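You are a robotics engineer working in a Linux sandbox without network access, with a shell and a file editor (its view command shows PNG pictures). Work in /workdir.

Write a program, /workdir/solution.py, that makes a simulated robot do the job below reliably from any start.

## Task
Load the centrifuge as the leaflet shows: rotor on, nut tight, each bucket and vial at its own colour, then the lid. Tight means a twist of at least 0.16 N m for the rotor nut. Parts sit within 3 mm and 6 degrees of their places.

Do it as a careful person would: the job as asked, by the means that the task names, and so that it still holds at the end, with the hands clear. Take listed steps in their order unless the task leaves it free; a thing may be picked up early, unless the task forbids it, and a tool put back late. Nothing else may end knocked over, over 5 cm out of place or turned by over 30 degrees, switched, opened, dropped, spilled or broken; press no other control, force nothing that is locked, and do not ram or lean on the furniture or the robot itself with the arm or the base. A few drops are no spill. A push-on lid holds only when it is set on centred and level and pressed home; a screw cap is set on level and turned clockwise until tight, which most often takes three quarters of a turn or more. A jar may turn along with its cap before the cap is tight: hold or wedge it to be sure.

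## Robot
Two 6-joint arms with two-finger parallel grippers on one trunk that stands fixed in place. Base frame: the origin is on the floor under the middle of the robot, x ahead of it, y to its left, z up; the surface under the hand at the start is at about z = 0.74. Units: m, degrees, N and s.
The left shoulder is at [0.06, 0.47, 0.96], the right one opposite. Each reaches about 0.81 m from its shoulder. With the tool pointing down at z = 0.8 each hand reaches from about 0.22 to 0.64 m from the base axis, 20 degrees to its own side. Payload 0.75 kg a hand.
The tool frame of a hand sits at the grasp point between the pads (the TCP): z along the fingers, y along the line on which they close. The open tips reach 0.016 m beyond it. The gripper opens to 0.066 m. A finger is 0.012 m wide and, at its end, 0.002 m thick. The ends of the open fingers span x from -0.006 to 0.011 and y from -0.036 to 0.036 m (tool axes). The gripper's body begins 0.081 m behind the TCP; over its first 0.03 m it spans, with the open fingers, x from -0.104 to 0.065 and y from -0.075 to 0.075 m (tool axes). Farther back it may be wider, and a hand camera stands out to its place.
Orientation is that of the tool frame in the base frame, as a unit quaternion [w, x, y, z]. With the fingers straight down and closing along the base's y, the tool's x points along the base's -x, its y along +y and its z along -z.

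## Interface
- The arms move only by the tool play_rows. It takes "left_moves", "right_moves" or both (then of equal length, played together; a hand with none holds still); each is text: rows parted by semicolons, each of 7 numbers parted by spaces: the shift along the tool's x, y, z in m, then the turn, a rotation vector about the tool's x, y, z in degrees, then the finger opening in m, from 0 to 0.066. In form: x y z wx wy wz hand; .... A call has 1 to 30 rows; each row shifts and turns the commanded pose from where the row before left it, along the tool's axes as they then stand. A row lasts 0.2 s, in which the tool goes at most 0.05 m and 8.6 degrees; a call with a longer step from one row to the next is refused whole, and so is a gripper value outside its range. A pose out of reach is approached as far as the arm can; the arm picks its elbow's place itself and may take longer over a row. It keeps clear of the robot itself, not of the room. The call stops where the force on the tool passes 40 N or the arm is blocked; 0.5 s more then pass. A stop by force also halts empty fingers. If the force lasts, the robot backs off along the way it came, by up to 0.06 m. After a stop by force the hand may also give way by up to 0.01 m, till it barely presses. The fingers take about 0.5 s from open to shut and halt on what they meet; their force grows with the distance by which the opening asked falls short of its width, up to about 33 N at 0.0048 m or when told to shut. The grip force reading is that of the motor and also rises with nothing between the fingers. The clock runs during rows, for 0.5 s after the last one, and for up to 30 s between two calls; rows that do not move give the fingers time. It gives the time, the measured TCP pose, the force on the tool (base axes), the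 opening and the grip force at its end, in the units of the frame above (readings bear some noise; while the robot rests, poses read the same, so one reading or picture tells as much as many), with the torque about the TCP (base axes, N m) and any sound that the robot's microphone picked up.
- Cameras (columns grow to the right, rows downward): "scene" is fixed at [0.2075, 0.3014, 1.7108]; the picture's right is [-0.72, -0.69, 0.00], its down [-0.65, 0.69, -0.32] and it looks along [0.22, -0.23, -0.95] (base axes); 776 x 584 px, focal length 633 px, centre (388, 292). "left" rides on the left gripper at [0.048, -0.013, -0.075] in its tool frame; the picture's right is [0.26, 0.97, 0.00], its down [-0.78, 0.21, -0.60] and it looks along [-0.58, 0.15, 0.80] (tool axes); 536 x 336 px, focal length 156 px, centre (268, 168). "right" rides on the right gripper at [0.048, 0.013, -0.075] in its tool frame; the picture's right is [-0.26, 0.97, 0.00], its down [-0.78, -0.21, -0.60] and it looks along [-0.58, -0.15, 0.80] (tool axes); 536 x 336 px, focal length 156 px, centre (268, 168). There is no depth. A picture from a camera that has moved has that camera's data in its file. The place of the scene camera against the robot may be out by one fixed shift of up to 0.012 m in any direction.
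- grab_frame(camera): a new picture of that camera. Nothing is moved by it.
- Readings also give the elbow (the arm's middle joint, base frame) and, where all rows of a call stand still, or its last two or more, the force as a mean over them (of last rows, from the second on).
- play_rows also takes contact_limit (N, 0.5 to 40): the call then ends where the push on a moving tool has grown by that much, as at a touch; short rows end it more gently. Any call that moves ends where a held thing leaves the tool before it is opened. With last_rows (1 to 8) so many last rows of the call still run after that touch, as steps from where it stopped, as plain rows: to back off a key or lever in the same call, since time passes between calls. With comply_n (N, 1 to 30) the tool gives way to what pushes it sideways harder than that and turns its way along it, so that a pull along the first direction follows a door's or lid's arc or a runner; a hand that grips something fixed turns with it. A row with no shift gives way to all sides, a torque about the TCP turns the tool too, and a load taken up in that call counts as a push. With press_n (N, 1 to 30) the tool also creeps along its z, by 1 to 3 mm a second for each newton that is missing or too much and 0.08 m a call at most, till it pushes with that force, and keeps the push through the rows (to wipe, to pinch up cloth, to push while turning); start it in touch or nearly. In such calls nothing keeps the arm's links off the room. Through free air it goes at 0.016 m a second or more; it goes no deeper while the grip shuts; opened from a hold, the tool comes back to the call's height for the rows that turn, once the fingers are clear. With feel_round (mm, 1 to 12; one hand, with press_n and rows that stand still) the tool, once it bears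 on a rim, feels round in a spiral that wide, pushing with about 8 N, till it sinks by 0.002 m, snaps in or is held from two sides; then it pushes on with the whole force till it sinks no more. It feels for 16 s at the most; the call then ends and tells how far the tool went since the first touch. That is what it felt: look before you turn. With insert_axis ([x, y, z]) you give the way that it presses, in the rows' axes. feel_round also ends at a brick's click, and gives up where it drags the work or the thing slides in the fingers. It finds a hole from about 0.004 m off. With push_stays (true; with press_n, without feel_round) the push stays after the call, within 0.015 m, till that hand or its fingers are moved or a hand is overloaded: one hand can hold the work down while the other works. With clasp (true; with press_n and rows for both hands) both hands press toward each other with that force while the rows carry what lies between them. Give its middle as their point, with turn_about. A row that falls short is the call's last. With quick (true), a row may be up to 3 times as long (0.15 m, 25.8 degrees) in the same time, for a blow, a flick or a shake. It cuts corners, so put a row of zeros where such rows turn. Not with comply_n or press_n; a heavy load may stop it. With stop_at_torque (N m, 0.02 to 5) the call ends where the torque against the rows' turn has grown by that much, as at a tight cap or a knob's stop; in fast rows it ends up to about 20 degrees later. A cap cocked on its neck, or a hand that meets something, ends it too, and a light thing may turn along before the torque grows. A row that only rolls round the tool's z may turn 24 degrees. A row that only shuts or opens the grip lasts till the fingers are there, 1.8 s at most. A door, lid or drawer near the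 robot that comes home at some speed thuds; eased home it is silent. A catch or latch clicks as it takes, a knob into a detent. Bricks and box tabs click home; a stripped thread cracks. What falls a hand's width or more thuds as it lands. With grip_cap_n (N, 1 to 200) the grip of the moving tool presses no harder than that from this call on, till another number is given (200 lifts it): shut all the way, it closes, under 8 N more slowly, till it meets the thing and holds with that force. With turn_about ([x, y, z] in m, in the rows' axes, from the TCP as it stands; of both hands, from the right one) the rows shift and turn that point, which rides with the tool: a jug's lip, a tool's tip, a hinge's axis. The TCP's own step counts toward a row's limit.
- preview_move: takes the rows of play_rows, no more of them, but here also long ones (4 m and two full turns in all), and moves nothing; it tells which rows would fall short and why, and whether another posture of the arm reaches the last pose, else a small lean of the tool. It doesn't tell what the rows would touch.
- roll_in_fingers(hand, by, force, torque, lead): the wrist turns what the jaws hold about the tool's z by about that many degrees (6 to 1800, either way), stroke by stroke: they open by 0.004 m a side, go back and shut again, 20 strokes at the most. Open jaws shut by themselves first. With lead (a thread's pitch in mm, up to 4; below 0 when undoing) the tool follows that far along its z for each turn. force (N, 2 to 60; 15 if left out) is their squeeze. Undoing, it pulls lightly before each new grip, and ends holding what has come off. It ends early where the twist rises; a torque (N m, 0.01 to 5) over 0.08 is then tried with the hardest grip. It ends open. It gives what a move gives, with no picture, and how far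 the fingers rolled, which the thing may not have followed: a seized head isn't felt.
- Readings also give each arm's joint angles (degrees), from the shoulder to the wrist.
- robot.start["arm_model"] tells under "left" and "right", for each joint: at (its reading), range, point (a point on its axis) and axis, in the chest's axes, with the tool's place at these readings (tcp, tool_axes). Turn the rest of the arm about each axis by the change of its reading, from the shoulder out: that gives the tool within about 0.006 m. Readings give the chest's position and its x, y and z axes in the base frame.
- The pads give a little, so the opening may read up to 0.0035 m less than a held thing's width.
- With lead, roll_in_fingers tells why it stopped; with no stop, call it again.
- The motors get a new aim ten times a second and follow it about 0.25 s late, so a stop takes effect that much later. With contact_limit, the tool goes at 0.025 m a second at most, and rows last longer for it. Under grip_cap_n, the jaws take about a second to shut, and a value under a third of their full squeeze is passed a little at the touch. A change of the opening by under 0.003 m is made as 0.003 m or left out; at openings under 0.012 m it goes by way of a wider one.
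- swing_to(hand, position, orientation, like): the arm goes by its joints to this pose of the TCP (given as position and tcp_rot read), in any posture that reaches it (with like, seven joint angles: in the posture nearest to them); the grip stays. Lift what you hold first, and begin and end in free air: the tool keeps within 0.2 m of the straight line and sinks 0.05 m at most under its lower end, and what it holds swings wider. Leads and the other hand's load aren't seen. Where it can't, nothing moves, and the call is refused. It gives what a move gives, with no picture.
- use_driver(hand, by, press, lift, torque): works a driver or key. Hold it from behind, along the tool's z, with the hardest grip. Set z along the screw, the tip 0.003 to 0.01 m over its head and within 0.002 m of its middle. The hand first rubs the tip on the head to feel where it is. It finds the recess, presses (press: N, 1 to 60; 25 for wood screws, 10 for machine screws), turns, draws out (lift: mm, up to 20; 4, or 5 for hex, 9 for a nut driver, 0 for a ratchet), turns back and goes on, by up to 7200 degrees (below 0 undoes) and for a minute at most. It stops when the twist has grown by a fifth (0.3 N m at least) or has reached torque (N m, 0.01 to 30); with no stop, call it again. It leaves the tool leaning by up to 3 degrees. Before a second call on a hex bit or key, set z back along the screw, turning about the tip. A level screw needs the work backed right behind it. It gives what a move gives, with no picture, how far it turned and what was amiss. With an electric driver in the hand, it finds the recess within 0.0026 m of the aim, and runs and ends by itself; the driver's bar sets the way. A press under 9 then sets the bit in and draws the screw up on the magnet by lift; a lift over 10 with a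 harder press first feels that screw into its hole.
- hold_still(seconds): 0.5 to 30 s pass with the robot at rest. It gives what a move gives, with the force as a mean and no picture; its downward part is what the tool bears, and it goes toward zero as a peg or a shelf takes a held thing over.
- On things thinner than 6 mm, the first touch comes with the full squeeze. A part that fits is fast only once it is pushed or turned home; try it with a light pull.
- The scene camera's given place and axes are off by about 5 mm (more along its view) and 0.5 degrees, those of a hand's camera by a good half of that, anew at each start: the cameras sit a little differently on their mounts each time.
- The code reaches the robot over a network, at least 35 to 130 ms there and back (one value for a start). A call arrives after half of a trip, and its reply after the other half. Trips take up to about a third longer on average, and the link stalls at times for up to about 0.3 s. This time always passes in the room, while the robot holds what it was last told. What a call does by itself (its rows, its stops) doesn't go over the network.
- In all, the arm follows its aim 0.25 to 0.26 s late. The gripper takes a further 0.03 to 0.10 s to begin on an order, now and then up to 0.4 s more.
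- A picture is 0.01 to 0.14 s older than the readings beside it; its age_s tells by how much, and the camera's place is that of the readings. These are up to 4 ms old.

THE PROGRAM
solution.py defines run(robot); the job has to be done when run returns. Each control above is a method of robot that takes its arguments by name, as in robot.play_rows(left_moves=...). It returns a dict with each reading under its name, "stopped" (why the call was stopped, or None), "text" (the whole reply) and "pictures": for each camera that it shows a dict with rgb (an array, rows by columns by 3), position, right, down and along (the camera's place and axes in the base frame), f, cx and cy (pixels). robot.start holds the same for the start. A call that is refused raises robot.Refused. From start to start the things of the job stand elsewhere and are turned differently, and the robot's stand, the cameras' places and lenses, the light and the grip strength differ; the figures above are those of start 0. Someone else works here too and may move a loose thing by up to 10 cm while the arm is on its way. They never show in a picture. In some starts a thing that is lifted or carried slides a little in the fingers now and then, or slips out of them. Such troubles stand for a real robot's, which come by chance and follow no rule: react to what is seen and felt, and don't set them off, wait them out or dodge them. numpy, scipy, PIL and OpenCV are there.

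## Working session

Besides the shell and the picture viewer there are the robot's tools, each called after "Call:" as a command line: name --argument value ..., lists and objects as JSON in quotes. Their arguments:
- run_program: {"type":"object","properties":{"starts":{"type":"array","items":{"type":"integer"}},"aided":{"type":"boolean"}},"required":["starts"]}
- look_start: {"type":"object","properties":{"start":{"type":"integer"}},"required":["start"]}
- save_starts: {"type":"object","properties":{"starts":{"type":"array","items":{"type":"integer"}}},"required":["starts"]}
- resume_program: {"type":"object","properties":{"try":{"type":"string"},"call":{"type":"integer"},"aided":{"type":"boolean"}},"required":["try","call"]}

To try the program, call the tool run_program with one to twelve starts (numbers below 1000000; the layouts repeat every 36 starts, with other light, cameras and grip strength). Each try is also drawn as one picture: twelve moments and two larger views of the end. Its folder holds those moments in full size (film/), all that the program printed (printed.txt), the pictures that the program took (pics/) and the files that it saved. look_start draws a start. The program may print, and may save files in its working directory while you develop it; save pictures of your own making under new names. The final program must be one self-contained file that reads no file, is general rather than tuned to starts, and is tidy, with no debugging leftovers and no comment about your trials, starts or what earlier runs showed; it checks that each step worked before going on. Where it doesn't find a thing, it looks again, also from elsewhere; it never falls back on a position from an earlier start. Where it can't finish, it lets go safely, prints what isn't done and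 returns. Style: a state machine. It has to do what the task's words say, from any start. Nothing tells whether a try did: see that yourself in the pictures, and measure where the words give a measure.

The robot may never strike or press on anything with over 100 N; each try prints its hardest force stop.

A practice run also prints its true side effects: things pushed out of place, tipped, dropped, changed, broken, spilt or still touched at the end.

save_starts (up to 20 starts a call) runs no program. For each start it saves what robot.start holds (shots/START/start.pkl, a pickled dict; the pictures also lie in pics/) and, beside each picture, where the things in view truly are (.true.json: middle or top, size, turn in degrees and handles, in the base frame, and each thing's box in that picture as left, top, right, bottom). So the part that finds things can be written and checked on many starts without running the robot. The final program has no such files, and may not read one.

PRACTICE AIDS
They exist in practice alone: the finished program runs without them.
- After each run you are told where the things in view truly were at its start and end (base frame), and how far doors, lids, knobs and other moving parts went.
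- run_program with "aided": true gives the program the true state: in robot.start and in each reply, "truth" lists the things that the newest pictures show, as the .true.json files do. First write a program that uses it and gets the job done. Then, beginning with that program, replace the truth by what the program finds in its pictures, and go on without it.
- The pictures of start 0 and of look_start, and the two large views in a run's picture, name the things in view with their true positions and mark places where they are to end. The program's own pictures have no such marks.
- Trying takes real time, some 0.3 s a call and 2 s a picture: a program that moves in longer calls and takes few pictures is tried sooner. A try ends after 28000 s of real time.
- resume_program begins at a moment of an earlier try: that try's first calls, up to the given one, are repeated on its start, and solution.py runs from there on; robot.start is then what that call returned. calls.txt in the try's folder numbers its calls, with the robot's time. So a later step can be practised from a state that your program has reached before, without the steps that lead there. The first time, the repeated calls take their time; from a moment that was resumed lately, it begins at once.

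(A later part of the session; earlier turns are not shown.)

```bash
cd /workdir && ls -la . src exp tools runs && wc -l src/*.py exp/*.py tools/*.py
```

```text
.:
total 136
drwxr-xr-x 10 agent agent  4096 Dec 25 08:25 .
drwxr-xr-x 22 root  root   4096 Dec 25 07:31 ..
-rw-r--r--  1 agent agent  2649 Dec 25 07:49 ba1.pkl
-rw-r--r--  1 agent agent 32813 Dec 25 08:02 ba2.pkl
-rw-r--r--  1 agent agent   398 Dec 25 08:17 build.py
drwxr-xr-x  2 agent agent  4096 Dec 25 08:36 exp
drwxr-xr-x  2 agent agent  4096 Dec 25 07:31 pics
drwxr-xr-x 10 agent agent  4096 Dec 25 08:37 runs
drwxr-xr-x 38 agent agent  4096 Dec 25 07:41 shots
-rw-r--r--  1 agent agent 47416 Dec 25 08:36 solution.py
drwxr-xr-x  2 agent agent  4096 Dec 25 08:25 src
drwxr-xr-x  3 agent agent  4096 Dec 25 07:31 start0
drwxr-xr-x  2 agent agent  4096 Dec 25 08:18 tools
drwxr-xr-x  2 agent agent  4096 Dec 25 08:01 view

exp:
total 24
drwxr-xr-x  2 agent agent 4096 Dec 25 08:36 .
drwxr-xr-x 10 agent agent 4096 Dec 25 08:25 ..
-rw-r--r--  1 agent agent 2335 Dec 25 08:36 e1.py
-rw-r--r--  1 agent agent 1255 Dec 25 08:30 e2.py
-rw-r--r--  1 agent agent 1637 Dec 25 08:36 e3.py
-rw-r--r--  1 agent agent 2291 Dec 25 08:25 harness.py

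runs:
total 40
drwxr-xr-x 10 agent agent 4096 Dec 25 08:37 .
drwxr-xr-x 10 agent agent 4096 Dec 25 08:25 ..
drwxr-xr-x  4 agent agent 4096 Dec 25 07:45 003_start0
drwxr-xr-x  4 agent agent 4096 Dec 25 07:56 004_start0
drwxr-xr-x  4 agent agent 4096 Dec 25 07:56 004_start10
drwxr-xr-x  4 agent agent 4096 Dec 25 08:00 005_start10
drwxr-xr-x  4 agent agent 4096 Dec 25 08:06 006_start11
drwxr-xr-x  4 agent agent 4096 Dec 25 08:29 007_start31
drwxr-xr-x  4 agent agent 4096 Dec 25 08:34 008_start31
drwxr-xr-x  4 agent agent 4096 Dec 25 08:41 009_start31

src:
total 60
drwxr-xr-x  2 agent agent  4096 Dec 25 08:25 .
drwxr-xr-x 10 agent agent  4096 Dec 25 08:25 ..
-rw-r--r--  1 agent agent  5048 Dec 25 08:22 10_geometry.py
-rw-r--r--  1 agent agent 10637 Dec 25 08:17 20_vision.py
-rw-r--r--  1 agent agent  3371 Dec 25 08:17 30_kit.py
-rw-r--r--  1 agent agent  2775 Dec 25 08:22 40_parts.py
-rw-r--r--  1 agent agent 12439 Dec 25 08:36 50_arm.py
-rw-r--r--  1 agent agent  2884 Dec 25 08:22 60_plan.py
-rw-r--r--  1 agent agent  3993 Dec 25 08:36 70_cell.py

tools:
total 92
drwxr-xr-x  2 agent agent  4096 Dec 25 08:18 .
drwxr-xr-x 10 agent agent  4096 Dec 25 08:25 ..
-rw-r--r--  1 agent agent   924 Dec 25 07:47 ba0.py
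-rw-r--r--  1 agent agent  6104 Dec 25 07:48 ba1.py
-rw-r--r--  1 agent agent  1803 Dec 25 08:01 ba2.py
-rw-r--r--  1 agent agent  2925 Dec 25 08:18 ba_finger.py
-rw-r--r--  1 agent agent  2717 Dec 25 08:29 dv.py
-rw-r--r--  1 agent agent  1330 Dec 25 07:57 exp_head.py
-rw-r--r--  1 agent agent  2072 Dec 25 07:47 geo.py
-rw-r--r--  1 agent agent  1805 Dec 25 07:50 kin.py
-rw-r--r--  1 agent agent 41147 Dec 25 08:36 lib.py
-rw-r--r--  1 agent agent   790 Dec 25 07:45 mont.py
   164 src/10_geometry.py
   229 src/20_vision.py
    66 src/30_kit.py
    92 src/40_parts.py
   266 src/50_arm.py
    60 src/60_plan.py
    79 src/70_cell.py
    33 exp/e1.py
    21 exp/e2.py
    22 exp/e3.py
    42 exp/harness.py
    16 tools/ba0.py
   108 tools/ba1.py
    36 tools/ba2.py
    50 tools/ba_finger.py
    58 tools/dv.py
    23 tools/exp_head.py
    43 tools/geo.py
    35 tools/kin.py
   956 tools/lib.py
    15 tools/mont.py
  2414 total
```

```bash
cd /workdir && cat src/10_geometry.py src/20_vision.py
```

```text
"""Load the centrifuge as its leaflet shows: rotor, nut, buckets, vials, lid.

Everything is reckoned in the frame of the kit board (x away from the robot, y to
the left, z up from its top face), in metres and radians. Each picture is placed in
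that frame by fitting the kit's known edges, which also calibrates the soft arms.
"""
import itertools
from collections import namedtuple

import cv2
import numpy as np
from scipy.spatial import ConvexHull

DEG = np.pi / 180
EX, EY, EZ = np.eye(3)


# ---------------------------------------------------------------- geometry

def norm(v):
    return np.linalg.norm(v, axis=-1)


def unit(v):
    return v / np.maximum(norm(v), 1e-12)[..., None]


def wrap(angle, period=2 * np.pi):
    return (angle + period / 2) % period - period / 2


def rot(vector):
    return cv2.Rodrigues(np.asarray(vector, float))[0]


def rotvec(R):
    """Rotation vector of a matrix, exact for tiny angles too."""
    v = np.array([R[2, 1] - R[1, 2], R[0, 2] - R[2, 0], R[1, 0] - R[0, 1]]) / 2
    angle = np.arctan2(norm(v), (np.trace(R) - 1) / 2)
    return unit(v) * angle if angle < 3 else cv2.Rodrigues(np.array(R))[0].ravel()


def ry(a):
    c, s = np.cos(a), np.sin(a)
    return np.array([[c, 0, s], [0, 1, 0], [-s, 0, c]])


def rz(a):
    c, s = np.cos(a), np.sin(a)
    return np.array([[c, -s, 0], [s, c, 0], [0, 0, 1]])


def between(a, b):
    """The smallest rotation that takes direction a to direction b."""
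    axis = np.cross(a, b)
    return rot(unit(axis) * np.arctan2(norm(axis), a @ b))


def pose(p=(0, 0, 0), R=np.eye(3)):
    T = np.eye(4)
    T[:3, :3], T[:3, 3] = R, p
    return T


def inverse(T):
    return pose(-T[:3, :3].T @ T[:3, 3], T[:3, :3].T)


def outer(T, X):
    """Points of frame T, given in the frame that holds T."""
    return np.asarray(X) @ T[:3, :3].T + T[:3, 3]


def inner(T, X):
    """Points of the frame that holds T, given in frame T."""
    return (X - T[:3, 3]) @ T[:3, :3]


def nudged(T, step):
    """T shifted by step[:3] and turned about its own origin by step[3:]."""
    return pose(T[:3, 3] + step[:3], rot(step[3:]) @ T[:3, :3])


def shifted(T, shift):
    return pose(T[:3, 3] + shift, T[:3, :3])


def turned(T, point, R):
    """T turned by R about a point."""
    return pose(point + R @ (T[:3, 3] - point), R @ T[:3, :3])


def gap(A, B):
    """The step that nudges A to B."""
    return np.r_[B[:3, 3] - A[:3, 3], rotvec(B[:3, :3] @ A[:3, :3].T)]


def tilt(T):
    return np.arccos(np.clip(T[2, 2], -1, 1))


def heading(T):
    return np.arctan2(T[1, 0], T[0, 0])


def variances(*spreads):
    return np.diag(np.hstack(spreads) ** 2.0)


def slab_span(start, step, low, high):
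    """Where the lines start + t * step enter and leave the range from low to high."""
    step = np.where(abs(step) < 1e-12, 1e-12, step)
    a, b = (low - start) / step, (high - start) / step
    return np.minimum(a, b), np.maximum(a, b)


def corner_distance(excess):
    return norm(np.maximum(excess, 0)) + np.minimum(excess.max(-1), 0)


class Box:
    def __init__(self, xs, ys, zs):
        self.low, self.high = np.transpose([xs, ys, zs])

    def distance(self, X):
        return corner_distance(np.maximum(self.low - X, X - self.high))

    def hides(self, eye, X, reach):
        enter, leave = slab_span(eye, X - eye, self.low, self.high)
        return np.maximum(enter.max(1), 0) < np.minimum(leave.min(1), reach)


class Tube:
    """A cylinder along z, with or without a bore."""

    def __init__(self, radius, bottom, top, bore=0.0, at=(0.0, 0.0)):
        self.radius, self.bottom, self.top, self.bore, self.at = radius, bottom, top, bore, np.array(at)

    def distance(self, X):
        r, z = norm(X[..., :2] - self.at), X[..., 2]
        radial = np.maximum(r - self.radius, self.bore - r) if self.bore else r - self.radius
        return corner_distance(np.stack([radial, np.maximum(self.bottom - z, z - self.top)], -1))

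    def hides(self, eye, X, reach):
        start, step = eye[:2] - self.at, X[:, :2] - eye[:2]
        a, b = (step ** 2).sum(1) + 1e-14, step @ start
        root = np.sqrt(np.maximum(b * b - a * (start @ start - (self.radius - 2e-4) ** 2), 0))
        enter, leave = slab_span(eye[2], X[:, 2] - eye[2], self.bottom + 2e-4, self.top - 2e-4)
        enter = np.maximum(np.maximum(enter, (-b - root) / a), 0)
        leave = np.minimum(np.minimum(leave, (-b + root) / a), reach)
        widest = np.maximum(norm(start + enter[:, None] * step), norm(start + leave[:, None] * step))
        return (enter < leave) & (widest > self.bore + 2e-4)


class Hull:
    """The convex hull of some points, grown by a margin."""

    def __init__(self, points, margin):
        planes = np.unique(ConvexHull(points).equations.round(6), axis=0)
        self.normals, self.levels = planes[:, :3], margin - planes[:, 3]

    def hides(self, eye, X, reach):
        enter, leave = slab_span(self.normals @ eye, (X - eye) @ self.normals.T, -9.0, self.levels)
        return np.maximum(enter.max(1), 0) < np.minimum(leave.min(1), reach)


# ---------------------------------------------------------------- pictures and edges

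LIGHT, DARK, GREEN, RED, BLUE, GOLD = range(6)
CHANNELS = np.float32([[1 / 3, 1 / 3, 1 / 3], [-1 / 3, -1 / 3, -1 / 3], [-1.3, 1, -.2],
                       [1, -.7, -.3], [-.8, -.2, 1], [.7, .3, -1]])

# One row for each sample of an edge: its place, the step to the next sample along the
# edge, a direction to the side where its channel is higher, and that channel.
PLACE, ALONG, INSIDE, CHANNEL = slice(0, 3), slice(3, 6), slice(6, 9), 9


def edge_rows(X, along, inside, channel):
    return np.hstack([*np.broadcast_arrays(X, along, inside), np.full((len(X), 1), channel)])


def line(a, b, inside, channel, spacing=0.003):
    a, b = np.array(a, float), np.array(b, float)
    n = max(int(norm(b - a) / spacing), 2)
    return edge_rows(a + (np.arange(n)[:, None] + .5) / n * (b - a), (b - a) / n, inside, channel)


def circle(radius, z, channel, at=(0, 0), within=True):
    """A level circle whose channel is higher within it, or else round it."""
    n = int(np.clip(radius * 2 * np.pi / 0.0015, 16, 150))
    a = (np.arange(n) + .5) * 2 * np.pi / n
    out = np.c_[np.cos(a), np.sin(a), 0 * a]
    return edge_rows(radius * out + [*at, z], np.cross(EZ, out) * radius * 2 * np.pi / n,
                     -out if within else out, channel)


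def rectangle(xs, ys, z, channel, spacing=0.003):
    corners = np.array([(xs[i], ys[j], z) for i, j in ((0, 0), (1, 0), (1, 1), (0, 1))])
    return np.vstack([line(a, b, np.cross(EZ, unit(b - a)), channel, spacing)
                      for a, b in zip(corners, np.roll(corners, -1, 0))])


def outline(tube, eye, channel):
    """The silhouette of a cylinder as seen from eye."""
    rows = []
    for z, face_seen in ((tube.bottom, eye[2] < tube.bottom), (tube.top, eye[2] > tube.top)):
        ring = circle(tube.radius, z, channel)
        side_seen = ((eye - ring[:, PLACE]) * ring[:, INSIDE]).sum(1) < 0
        rows.append(ring[side_seen != face_seen])
    if norm(eye[:2]) > tube.radius:
        for side in (-1, 1):
            a = np.arctan2(eye[1], eye[0]) + side * np.arccos(tube.radius / norm(eye[:2]))
            x, y = tube.radius * np.cos(a), tube.radius * np.sin(a)
            rows.append(line((x, y, tube.bottom), (x, y, tube.top), EZ, channel, 0.0015))
    rows = np.vstack(rows)
    rows[:, INSIDE] = unit([0, 0, (tube.bottom + tube.top) / 2] - rows[:, PLACE])
    return rows


def placed(T, rows):
    R = T[:3, :3].T
    return np.c_[outer(T, rows[:, PLACE]), rows[:, ALONG] @ R, rows[:, INSIDE] @ R, rows[:, CHANNEL]]


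def hidden(solids, eye, X, reach=1.0):
    out = np.zeros(len(X), bool)
    for solid in solids:
        out |= solid.hides(eye, X, reach)
    return out


class Body:
    """Something with a pose, solids that block the view, and edges to look for."""
    solids = ()

    def __init__(self, T):
        self.T = T

    def hides(self, eye, X):
        return hidden(self.solids, inner(self.T, eye), inner(self.T, X))

    def distance(self, X):
        X = inner(self.T, X)
        return np.min([solid.distance(X) for solid in self.solids], 0)


class View:
    """A picture, with the pose T of its camera and the bodies that may block its view."""

    def __init__(self, picture):
        rgb = np.float32(picture["rgb"])
        u, _, v = np.linalg.svd(np.c_[picture["right"], picture["down"], picture["along"]])
        self.given = pose(picture["position"], u @ v)
        self.T, self.blockers = self.given, []
        self.f, self.centre = picture["f"], np.array([picture["cx"], picture["cy"]]) - .5
        self.size = np.array(rgb.shape[1::-1])
        self.rgb = cv2.GaussianBlur(rgb, (0, 0), .6) * np.float32(np.clip(160 / np.percentile(rgb, 90), .7, 1.8))
        self.layers = np.vstack([self.rgb @ weights for weights in CHANNELS])

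    @property
    def eye(self):
        return self.T[:3, 3]

    def project(self, X):
        Y = inner(self.T, X)
        return self.f * Y[..., :2] / np.maximum(Y[..., 2:], 1e-3) + self.centre

    def on_level(self, pixels, z):
        """Where the rays through pixels meet the level z."""
        flat = (pixels - self.centre) / self.f
        rays = np.concatenate([flat, np.ones_like(flat[..., :1])], -1) @ self.T[:3, :3].T
        return self.eye + rays * (z - self.eye[2]) / np.minimum(rays[..., 2:], -1e-3)

    def sees(self, X, but=None):
        u = self.project(X)
        ok = (inner(self.T, X)[:, 2] > 0.02) & (u > 3).all(1) & (u < self.size - 4).all(1)
        for body in self.blockers:
            if body is not but and ok.any():
                ok[ok] = ~body.hides(self.eye, X[ok])
        return ok

    def edges_of(self, body):
        """The body's edge samples that this view should show, some pixels apart."""
        rows = placed(body.T, body.edges(inner(body.T, self.eye)))
        rows = rows[self.sees(rows[:, PLACE], body)]
        length = norm(self.project(rows[:, PLACE] + rows[:, ALONG]) - self.project(rows[:, PLACE]))
        return rows[np.diff(np.cumsum(np.minimum(length / body.sample_pixels, 1)) // 1, prepend=0) > 0]

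    def normals(self, rows):
        """Pixels of edge samples, their normals there, and the pixels gained per metre of shift."""
        X = rows[:, PLACE]
        u = self.project(X)
        tangent = unit(self.project(X + .01 * rows[:, ALONG]) - u)
        n = tangent[:, ::-1] * [1, -1]
        n *= np.where(((self.project(X + 1e-4 * rows[:, INSIDE]) - u) * n).sum(1) < 0, -1, 1)[:, None]
        gain = np.c_[n * self.f, -(n * (u - self.centre)).sum(1)] / inner(self.T, X)[:, 2:]
        return u, n, gain @ self.T[:3, :3].T

    def rises(self, rows, u, n, reach):
        """Offsets along the normals, and how steeply each sample's channel rises there."""
        offsets = np.arange(-np.ceil(reach) - 1, np.ceil(reach) + 1.1, .5)
        values = 0
        for aside in (-1, 0, 1):
            at = (u + aside * n[:, ::-1] * [1, -1])[:, None] + offsets[:, None] * n[:, None]
            at = np.clip(at, 1, self.size - 2)
            at[..., 1] += rows[:, CHANNEL, None] * self.size[1]
            values = values + cv2.remap(self.layers, np.float32(at), None, cv2.INTER_CUBIC) / 3
        return offsets[1:-1], values[:, 2:] - values[:, :-2]


Fit = namedtuple("Fit", "step cov hits samples")


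def lever(gain, arm):
    return np.c_[gain, np.cross(arm, gain)]


def best_guess(J, offsets, rises, cov, faint):
    """The step, about as large as cov allows, that brings most samples onto rising edges."""
    peaks = np.float32(np.clip(rises / (3 * faint[:, None]), 0, 1) * (rises >= np.maximum(
        np.roll(rises, 1, 1), np.roll(rises, -1, 1))))
    root = np.linalg.cholesky(cov + 1e-14 * np.eye(len(cov)))
    A = J @ root
    random = np.random.default_rng(0)
    scatter, index = np.eye(len(cov)), np.arange(len(J))
    seeds = np.zeros((1, len(cov)))
    for turn in range(7):
        blur = max(np.sqrt(np.median((A @ scatter * A).sum(1))) / (5 if turn == 0 else 3), .7)
        reach = np.arange(-int(6 * blur), int(6 * blur) + 1)
        near = np.max([np.roll(peaks, k, 1) * np.exp(-k * k / (8 * blur ** 2)) for k in reach[::max(int(blur), 1)]], 0)
        near[:, [0, -1]] = 0
        count = 2500 if turn == 0 else 600
        tries = np.vstack([seeds, seeds[random.integers(len(seeds), size=count)]
                           + random.normal(size=(count, len(cov))) @ np.linalg.cholesky(scatter).T])
        bins = np.clip(np.rint((tries @ A.T - offsets[0]) * 2).astype(int), 0, len(offsets) - 1)
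        score = near[index, bins].sum(1) - (tries ** 2).sum(1) * (.2 + len(J) / 400)
        seeds = tries[np.argsort(-score)[:12]]
        scatter = np.linalg.inv(np.eye(len(cov)) + A.T @ A / len(J) / blur ** 2 * 1.5) * .6
    return root @ seeds[0]


def align(view, fixed=(), camera_cov=None, loose=None, loose_cov=None):
    """Move the camera and one loose body, as their covariances allow, till the edges match.

    The result's step and cov hold six numbers for the camera, then six for the body;
    hits and samples count the edge samples of the fixed bodies, then of the loose one.
    """
    prior = np.eye(12) * 1e-14
    if camera_cov is not None:
        prior[:6, :6] += camera_cov
    if loose:
        prior[6:, 6:] += loose_cov
    bodies = [*fixed, *([loose] if loose else [])]
    first = [view.T, loose.T if loose else None]
    weight, step, cov = np.linalg.inv(prior), np.zeros(12), prior
    hits = samples = (0, 0)
    for stage in ("search", "search", 3.0, 2.0, 1.5, 1.5):
        groups = [view.edges_of(body) for body in bodies]
        rows = np.vstack(groups)
        if len(rows) < 5:
            break
        sizes = [len(group) for group in groups]
        mine = np.repeat([body is loose for body in bodies], sizes)
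        faint = np.repeat([body.faint for body in bodies], sizes)
        u, n, gain = view.normals(rows)
        J = np.c_[-lever(gain, rows[:, PLACE] - view.eye), np.zeros((len(rows), 6))]
        if loose:
            J[mine, 6:] = lever(gain, rows[:, PLACE] - loose.T[:3, 3])[mine]
        if stage == "search":
            spread = np.sqrt(np.percentile((J @ cov * J).sum(1), 75))
            if spread > 1.0:
                some = slice(None, None, len(rows) // 350 + 1)
                offsets, rises = view.rises(rows[some], u[some], n[some], min(3 * spread + 2, 60))
                step = step + best_guess(J[some], offsets, rises, cov, faint[some])
            cov = np.linalg.inv(weight + J.T @ J / len(J) / max(spread / 2, 1) ** 2)
        else:
            offsets, rises = view.rises(rows, u, n, stage)
            k = np.argmax((rises * np.exp(-.5 * (offsets / stage) ** 2))[:, 1:-1], 1) + 1
            before, peak, after = (rises[np.arange(len(k)), k + d] for d in (-1, 0, 1))
            error = offsets[k] + np.clip(.25 * (before - after) / np.minimum(before - 2 * peak + after, -1e-6), -.5, .5)
            trust = np.clip(peak / faint - .7, 0, 1) * (peak > .9 * np.maximum(before, after))
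            change = np.zeros(12)
            for _ in range(6):
                w = trust / (1 + ((error - J @ change) / (stage / 3)) ** 2) ** 2 / .8 ** 2
                cov = np.linalg.inv(weight + J.T @ (J * w[:, None]))
                change = cov @ (J.T @ (w * error) - weight @ step)
            step = step + change
            good = (trust > .3) & (abs(error - J @ change) < .8)
            hits, samples = ((good & ~mine).sum(), (good & mine).sum()), ((~mine).sum(), mine.sum())
        view.T = nudged(first[0], step[:6])
        if loose:
            loose.T = nudged(first[1], step[6:])
    return Fit(step, cov, hits, samples)
```

```bash
cd /workdir && cat src/30_kit.py src/40_parts.py
```

```text
# ---------------------------------------------------------------- the kit

BOARD_ABOVE_FLOOR = 0.75
TABLE = -0.01
BOARD = Box((-.16, .16), (-.3, .3), (TABLE, 0))
SPINDLE = (.035, 0.0)
SEAT, STUD_TOP, LEDGE, RIM = .093, .128, .107, .1116
BUCKET_RACK = Box((-.1085, -.0122), (-.2431, -.1429), (0, .0187))
VIAL_RACK = Box((-.1264, -.048), (.1338, .2142), (0, .0267))
RACK_HOLES = {"bucket": (BUCKET_RACK, .0115, list(itertools.product((-.03, -.09), (-.16, -.225)))),
              "vial": (VIAL_RACK, .0087, list(itertools.product((-.0625, -.1125), (.148, .2))))}


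class Kit(Body):
    """The board with the centrifuge and the two racks."""
    faint, sample_pixels = 5.0, 4.0
    solids = (BOARD, BUCKET_RACK, VIAL_RACK, Box((-.09, .135), (-.1, .1), (0, .055)),
              Tube(.0915, .05, LEDGE, .0797, SPINDLE), Tube(.0942, LEDGE, RIM, .0875, SPINDLE),
              Tube(.0133, .05, SEAT, at=SPINDLE), Tube(.006, SEAT, STUD_TOP, at=SPINDLE))

    def __init__(self):
        super().__init__(pose())
        rows = [circle(.0942, RIM, DARK, SPINDLE), circle(.0875, LEDGE + .001, LIGHT, SPINDLE),
                circle(.0797, .0574, DARK, SPINDLE), circle(.0133, SEAT, LIGHT, SPINDLE)]
        for rack, radius, holes in RACK_HOLES.values():
            rows.append(rectangle(*np.c_[rack.low, rack.high][:2], rack.high[2], LIGHT))
            rows += [circle(radius, rack.high[2], DARK, at) for at in holes]
        self.rows = np.vstack(rows)
        self.border = rectangle(*np.c_[BOARD.low, BOARD.high][:2], 0, GREEN, .005)

    def edges(self, eye):
        border = self.border.copy()
        border[((eye - border[:, PLACE]) * border[:, INSIDE]).sum(1) < 0, 2] = TABLE
        rows = np.vstack([self.rows, border])
        return rows[~hidden(self.solids, eye, rows[:, PLACE] + .003 * unit(eye - rows[:, PLACE]))]


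def find_kit(view, kit):
    """The pose of the robot's base in the kit's frame, from the scene camera, or None."""
    cell, cells = .005, 320
    r, g, b = np.moveaxis(view.rgb, 2, 0)
    green = np.float32((g > 1.14 * r + 2) & (g > .98 * b) & (b > .72 * g) & (g > 30))
    steps = (np.arange(cells) - (cells - 1) / 2) * cell
    grid = np.stack([*np.meshgrid(steps, steps), np.zeros((cells, cells))], -1)
    width, length = np.rint((BOARD.high - BOARD.low)[:2] / cell).astype(int)
    view.T, best = view.given, (0, None)
    for angle in np.arange(-30, 31, 1.5) * DEG:
        frame = pose((.5, 0, BOARD_ABOVE_FLOOR), rz(angle))
        flat = cv2.remap(green, np.float32(view.project(outer(frame, grid))), None, cv2.INTER_LINEAR)
        within, around = (cv2.boxFilter(flat, -1, (width + k, length + k), normalize=False) for k in (0, 6))
        score = 2 * within - around
        at = np.unravel_index(np.argmax(score), score.shape)
        if score[at] > best[0]:
            best = score[at], frame @ pose(grid[at] - [cell / 2, cell / 2, 0])
    if best[0] < .15 * width * length:
        return None
    view.T = inverse(best[1]) @ view.given
    spread = lever(np.eye(3), view.eye) * [.01, .01, .012, .012, .012, .02]
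    cov = np.vstack([spread, np.c_[np.zeros((3, 3)), np.diag([.012, .012, .02])]])
    fit = align(view, [kit], cov @ cov.T)
    if fit.hits[0] < .35 * fit.samples[0]:
        return None
    board = view.given @ inverse(view.T)
    return inverse(pose((*board[:2, 3], BOARD_ABOVE_FLOOR), rz(heading(board))))


# ---------------------------------------------------------------- the loose parts

COLOURS = {"red": RED, "blue": BLUE}


class Part(Body):
    """A part that is round about its z axis, with its origin in the middle of its foot.

    It is gripped on the last of its solids, at grip_height.
    """
    faint, sample_pixels = 5.0, 2.0
    kind, grip_height, turns = "", 0.0, None

    def __init__(self, T=None, colour=None):
        super().__init__(T)
        self.colour, self.placed = colour, False

    def __str__(self):
        return f"{self.colour} {self.kind}" if self.colour else self.kind

    @property
    def height(self):
        return self.solids[-1].top

    @property
    def width(self):
        return 2 * self.solids[-1].radius

    @property
    def middle(self):
        return outer(self.T, EZ * self.height / 2)

    def silhouette(self, eye, tubes, channel):
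        groups = []
        for tube in tubes:
            rows = outline(tube, eye, channel)
            others = [Tube(t.radius, t.bottom, t.top) for t in tubes if t is not tube]
            groups.append(rows[~hidden(others, eye, rows[:, PLACE], np.inf)])
        return np.vstack(groups)

    def unhidden(self, eye, rows):
        return rows[~hidden(self.solids, eye, rows[:, PLACE])]


class Rotor(Part):
    """Its blue holes lie along x and its red ones along y."""
    kind, grip_height, turns = "rotor", .0195, (0, np.pi)
    solids = (Tube(.059, 0, .008), Tube(.016, .008, .024))
    holes = (("blue", (.04, 0)), ("blue", (-.04, 0)), ("red", (0, .04)), ("red", (0, -.04)))

    def edges(self, eye):
        rows = [circle(.059, .008, LIGHT)]
        for colour, at in self.holes:
            rows += [circle(.0176, .0085, COLOURS[colour], at), circle(.0125, .0085, COLOURS[colour], at, False)]
        return self.unhidden(eye, np.vstack(rows))


class Nut(Part):
    kind, grip_height = "rotor nut", .0115
    solids = (Tube(.013, 0, .016),)

    def edges(self, eye):
        return self.silhouette(eye, self.solids, GOLD)


class Bucket(Part):
    kind, grip_height = "bucket", .043
    solids = (Tube(.0117, 0, .036), Tube(.0145, .036, .046))

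    def edges(self, eye):
        return self.silhouette(eye, self.solids, COLOURS[self.colour])


class Vial(Part):
    kind, grip_height = "vial", .054
    solids = (Tube(.0078, 0, .046), Tube(.009, .046, .06))

    def edges(self, eye):
        return self.silhouette(eye, self.solids[1:], COLOURS[self.colour])


class Lid(Part):
    kind, grip_height = "lid", .049
    solids = (Tube(.086, 0, .035), Tube(.01, .035, .057))

    def hides(self, eye, X):
        return self.solids[-1].hides(inner(self.T, eye), inner(self.T, X), 1.0)

    def edges(self, eye):
        return self.silhouette(eye, self.solids[1:], DARK)
```

```bash
cd /workdir && cat src/50_arm.py
```

```text
# ---------------------------------------------------------------- the arms

UPPER_ARM, FOREARM, HAND = np.hypot(.06, .3), .3, .2
ELBOW_OFFSET = np.arctan2(.06, .3)
JOINT_RANGE = np.array([(-170, 170), (-100, 68), (14, 172), (-168, 168), (8, 122), (-168, 168)]) * DEG
WIDEST = .066
PAD = np.array([.0027, 0, .0095])

# Sections of a finger: z, lowest and highest x, nearest and farthest y from its gripping face.
FINGER = np.array([(.0155, -.0021, .0074, 0, .0027), (-.03, -.0185, .017, .0045, .0216),
                   (-.038, -.0213, .0265, .0053, .028), (-.048, -.025, .0305, .0063, .028),
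                   (-.06, -.025, .025, .0063, .028), (-.08, -.017, .023, .0063, .04)])
GRIPPER_BOXES = (((-.016, .023), (-.076, .076), (-.103, -.08)), ((.045, .067), (-.024, .024), (-.094, -.069)),
                 ((-.106, -.052), (-.025, .025), (-.14, -.1)), ((-.032, .03), (-.035, .035), (-.21, -.11)))


def finger_points(sections, opening, side):
    return np.array([(x, side * (y + opening / 2), z) for z, x0, x1, y0, y1 in sections
                     for x, y in itertools.product((x0, (x0 + x1) / 2, x1), (y0, y1))])


def gripper_points(opening):
    """Points on the gripper in the tool's frame, and the gap that each should keep from things."""
    levels = np.array([.0155, .008, 0, -.009, -.019, -.03, -.038, -.048, -.06, -.07])
    sections = np.transpose([np.interp(-levels, -FINGER[:, 0], column) for column in FINGER.T])
    groups = [finger_points(sections, opening, side) for side in (-1, 1)]
    for box in GRIPPER_BOXES:
        groups.append(list(itertools.product(*(np.linspace(a, b, int((b - a) / .03) + 2) for a, b in box))))
    points = np.vstack(groups)
    return points, np.interp(-points[:, 2], (-.0155, .03, .09), (0, .003, .007))


class Fingers(Body):
    faint, sample_pixels = 6.0, 2.0

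    def __init__(self, T, opening):
        super().__init__(T)
        self.opening = opening
        self.solids = [Hull(finger_points(sections, opening, side), .0008)
                       for side in (-1, 1) for sections in (FINGER[:2], FINGER[1:])]
        self.solids.append(Box((-.03, .023), (-.076, .076), (-.103, -.06)))

    def edges(self, eye):
        front, back, heel = (.0074, 0, .0155), (-.0021, 0, .0155), (-.02, .0049, -.0345)
        rows = []
        for a, b in ((front, back), (back, heel), ((.0074, .0027, .0155), (.0126, .0131, -.0095))):
            for side in (-1, 1):
                ends = (np.array([a, b, (0, .003, 0)]) + [0, self.opening / 2, 0]) * [1, side, 1]
                rows.append(line(*ends[:2], unit(ends[2] - ends[:2].mean(0)), DARK, .001))
        return np.vstack(rows)


def forward(q):
    """The tool's pose and the elbow's place, from the shoulder."""
    fore = rz(q[0]) @ ry(q[1] + q[2])
    elbow = (rz(q[0]) @ ry(q[1] + ELBOW_OFFSET))[:, 2] * UPPER_ARM
    R = fore @ rz(q[3]) @ ry(q[4]) @ rz(q[5])
    return pose(elbow + fore[:, 2] * FOREARM + R[:, 2] * HAND, R), elbow


def backward(T):
    """Joint angles for one or many tool poses from the shoulder, and how far out the wrist is."""
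    R = T[..., :3, :3]
    wrist = T[..., :3, 3] - R[..., 2] * HAND
    d = norm(wrist)
    turn, lean = np.arctan2(wrist[..., 1], wrist[..., 0]), np.arctan2(norm(wrist[..., :2]), wrist[..., 2])
    a = np.arccos(np.clip((UPPER_ARM ** 2 + d * d - FOREARM ** 2) / (2 * UPPER_ARM * d), -1, 1))
    b = np.arccos(np.clip((FOREARM ** 2 + d * d - UPPER_ARM ** 2) / (2 * FOREARM * d), -1, 1))
    c, s, cf, sf = np.cos(turn), np.sin(turn), np.cos(lean + b), np.sin(lean + b)
    M = np.stack([np.stack(axis, -1) for axis in ((c * cf, s * cf, -sf), (-s, c, 0 * c), (c * sf, s * sf, cf))], -2) @ R
    return np.stack([turn, lean - a - ELBOW_OFFSET, a + b + ELBOW_OFFSET, np.arctan2(M[..., 1, 2], M[..., 0, 2]),
                     np.arccos(np.clip(M[..., 2, 2], -1, 1)), np.arctan2(M[..., 2, 1], -M[..., 2, 0])], -1), d


def quaternion_matrix(q):
    q = unit(np.array(q, float))
    return rot(unit(q[1:]) * 2 * np.arctan2(norm(q[1:]), q[0]))


def matrix_quaternion(R):
    v = rotvec(R)
    return [np.cos(norm(v) / 2), *(unit(v) * np.sin(norm(v) / 2))]


class Setback(Exception):
    """A step did not work as it should have."""


class Arm:
    """One arm: its commands, its readings, and a running estimate of how they differ from the truth."""
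    OFFSETS, SAG, BASE, DRIFT = slice(0, 6), slice(6, 9), slice(9, 15), slice(15, 21)
    DRIFT_COV = variances([.002] * 3, [.5 * DEG] * 3)
    FINE = np.array([.03, .1, .12, .1, .08, .15]) * DEG

    def __init__(self, robot, side):
        self.robot, self.side = robot, side
        self.sign = 1 if side == "left" else -1
        self.shoulder = pose(np.add(robot.start["chest position"], (.06, .47 * self.sign, 0)))
        self.mount = pose((.048, -.013 * self.sign, -.075), rz(-14.84 * DEG * self.sign) @ ry(-36.62 * DEG) @ rz(90 * DEG))
        self.base = pose()
        self.errors = np.zeros(21)
        self.cov = variances(np.array([.7, 1, 1.5, 2, 2, 3]) * DEG, [2 * DEG] * 3, [.009] * 3, [.5 * DEG] * 3, [0] * 6)
        self.cov[self.DRIFT, self.DRIFT] = self.DRIFT_COV
        self.q = None
        self.read(robot.start)
        self.start_afresh()
        self.grip = WIDEST

    # Readings and the true pose

    def read(self, reply):
        side = self.side
        self.reading = pose(reply[side + "_position"], quaternion_matrix(reply[side + "_tcp_rot"]))
        self.opening = reply[side + "_opening"]
        self.force, self.torque = np.array(reply[side + "_ft_force"]), np.array(reply[side + "_ft_torque"])
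        q = np.array(reply[side + "_joint angles"])[[0, 1, 3, 4, 5, 6]] * DEG
        q *= np.where([1, 0, 0, 1, 0, 1], -self.sign, 1)
        # The joint readings are coarser than the tool's position: refine them by it.
        T = forward(q)[0]
        J = np.transpose([gap(T, forward(q + 1e-6 * e)[0])[:3] / 1e-6 for e in np.eye(6)])
        q += np.linalg.lstsq(J, inner(self.shoulder, self.reading[:3, 3]) - T[:3, 3], rcond=.05)[0]
        if self.q is not None:
            keep = np.ones(21)
            keep[self.DRIFT] = np.exp(-norm((q - self.q) * [1, 1, .6, .5, .5, .4]) / 1.5 - .003)
            self.errors *= keep
            self.cov *= np.outer(keep, keep)
            self.cov[self.DRIFT, self.DRIFT] += (1 - keep[-1] ** 2) * self.DRIFT_COV
        self.q = q

    def bend(self, q, errors):
        """True joint angles less their readings."""
        T, elbow = forward(q)
        out = rz(q[0])[:, 0]
        wrist = T[:3, 3] - T[:3, 2] * HAND
        hand = wrist + .5 * HAND * T[:3, 2]
        loads = np.array([hand @ out - .5, (hand - elbow) @ out - .3, (hand - wrist) @ out * np.cos(q[3])])
        bend = errors[self.OFFSETS].copy()
        bend[[1, 2, 4]] += errors[self.SAG] * loads / .5
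        return bend

    def root(self, errors):
        return nudged(self.base @ self.shoulder, errors[self.BASE])

    def tool_at(self, q, errors):
        return nudged(self.root(errors) @ forward(q + self.bend(q, errors))[0], errors[self.DRIFT])

    @property
    def tool(self):
        """The best estimate of the tool's true pose."""
        return self.tool_at(self.q, self.errors)

    def postures(self, T):
        """True joint angles and the wrist's distance from the shoulder, for one or many tool poses."""
        return backward(inverse(self.root(self.errors)) @ T)

    def joints_for(self, T):
        """What the joints read when the tool is truly at T."""
        true = self.postures(nudged(T, -self.errors[self.DRIFT]))[0]
        return true - self.bend(true - self.bend(true, self.errors), self.errors)

    # Seeing

    def picture(self, bodies):
        view = View(self.robot.grab_frame(camera=self.side)["pictures"][self.side])
        view.T = self.tool @ self.mount
        view.blockers = [Fingers(self.tool, self.opening), *bodies]
        return view

    def calibrate_mount(self):
        """Find how the camera sits on the gripper, from the fingers in its picture."""
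        view = self.picture([])
        view.T, view.blockers = self.mount, []
        fit = align(view, [Fingers(pose(), self.opening)], variances([.003] * 3, [.003] * 3))
        if fit.hits[0] > .5 * fit.samples[0]:
            self.mount = view.T
            return True
        return False

    def camera_uncertainty(self):
        camera = self.tool @ self.mount
        H = np.transpose([gap(camera, self.tool_at(self.q, self.errors + 1e-6 * e) @ self.mount) / 1e-6 for e in np.eye(21)])
        return H, H @ self.cov @ H.T + variances([.0003] * 3, [.1 * DEG] * 3)

    def learn(self, view, fit):
        """Take in where a picture was found to be taken from."""
        H, prior = self.camera_uncertainty()
        gain = self.cov @ H.T @ np.linalg.inv(prior)
        self.errors += gain @ fit.step[:6]
        self.cov -= gain @ (prior - fit.cov[:6, :6]) @ gain.T
        self.errors[self.DRIFT] += gap(self.tool, view.T @ inverse(self.mount)) * .7

    # Moving

    def slack(self, q):
        """Half the width of the band in which friction holds each joint, whatever its command."""
        reach = norm(forward(q)[0][:2, 3])
        return np.array([.16, .25 + 1.1 * reach, .45, .25, .35, .25]) * DEG

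    def play(self, aims, grip=None, **options):
        """Command a run of joint aims, one a row or more if they lie far apart."""
        self.grip = self.grip if grip is None else grip
        rows = []
        for aim in aims:
            target = forward(aim)[0]
            step = gap(self.command, target)
            start, n = self.command, int(max(norm(step[:3]) / .045, norm(step[3:]) / (8 * DEG))) + 1
            for k in range(1, n + 1):
                before, self.command = self.command, nudged(start, step * k / n)
                row = inverse(before) @ self.command
                rows.append(" ".join(f"{x:.6f}" for x in (*row[:3, 3], *rotvec(row[:3, :3]) / DEG, self.grip)))
        for first in range(0, len(rows), 30):
            reply = self.robot.play_rows(**{self.side + "_moves": "; ".join(rows[first:first + 30])}, **options)
            self.read(reply)
            if reply["stopped"]:
                self.start_afresh()
                raise Setback(f"the {self.side} arm was stopped: {reply['stopped']}")

    def start_afresh(self):
        """After a stop or a swing the command is the measured pose."""
        self.command, self.trail, self.lead = inverse(self.shoulder) @ self.reading, np.zeros(6), np.zeros(6)

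    def follow(self, path, grip=None, free=True):
        """Bring the joint readings along a path, leading each joint by its slack in the way it has to go."""
        start = before = self.q
        aims = []
        for q in path:
            self.lead = np.clip(self.lead + (q - before) / self.FINE, -1, 1)
            aims.append(q - self.trail + self.lead * self.slack(q))
            aims[-1][2] = max(aims[-1][2], ELBOW_OFFSET + 9 * DEG)
            before = q
        self.play(aims, grip)
        if free:
            self.trail = self.q - aims[-1] + self.lead * self.slack(self.q)

    def move(self, *poses, pace=.01, grip=None, free=True):
        """Go straight through true tool poses; free says that the tool ends touching nothing."""
        path, start = [], self.tool
        for end in poses:
            step = gap(start, end)
            n = int(max(norm(step[:3]) / pace, norm(step[3:]) / (5 * DEG))) + 1
            path += [self.joints_for(nudged(start, step * k / n)) for k in (*range(1, n + 1), n)]
            start = end
        self.follow(path, grip, free)

    def sweep(self, *poses, grip=None):
        """Go through true tool poses by the joints."""
        path, start = [], self.q
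        for end in map(self.joints_for, poses):
            n = int(max(norm(gap(forward(start)[0], forward(end)[0])[:3]) / .03, abs(end - start).max() / (7 * DEG))) + 1
            path += [start + (end - start) * k / n for k in (*range(1, n + 1), n)]
            start = end
        self.follow(path, grip)

    def set_grip(self, opening, **options):
        self.play([backward(self.command)[0]] * 2, opening, **options)

    def swing(self, T):
        """Go to a pose in the robot's own frame by the robot's own way."""
        self.read(self.robot.swing_to(hand=self.side, position=list(T[:3, 3]), orientation=matrix_quaternion(T[:3, :3])))
        self.start_afresh()

    @property
    def rest(self):
        return pose((.3, .46 * self.sign, 1.05), ry(np.pi))
```

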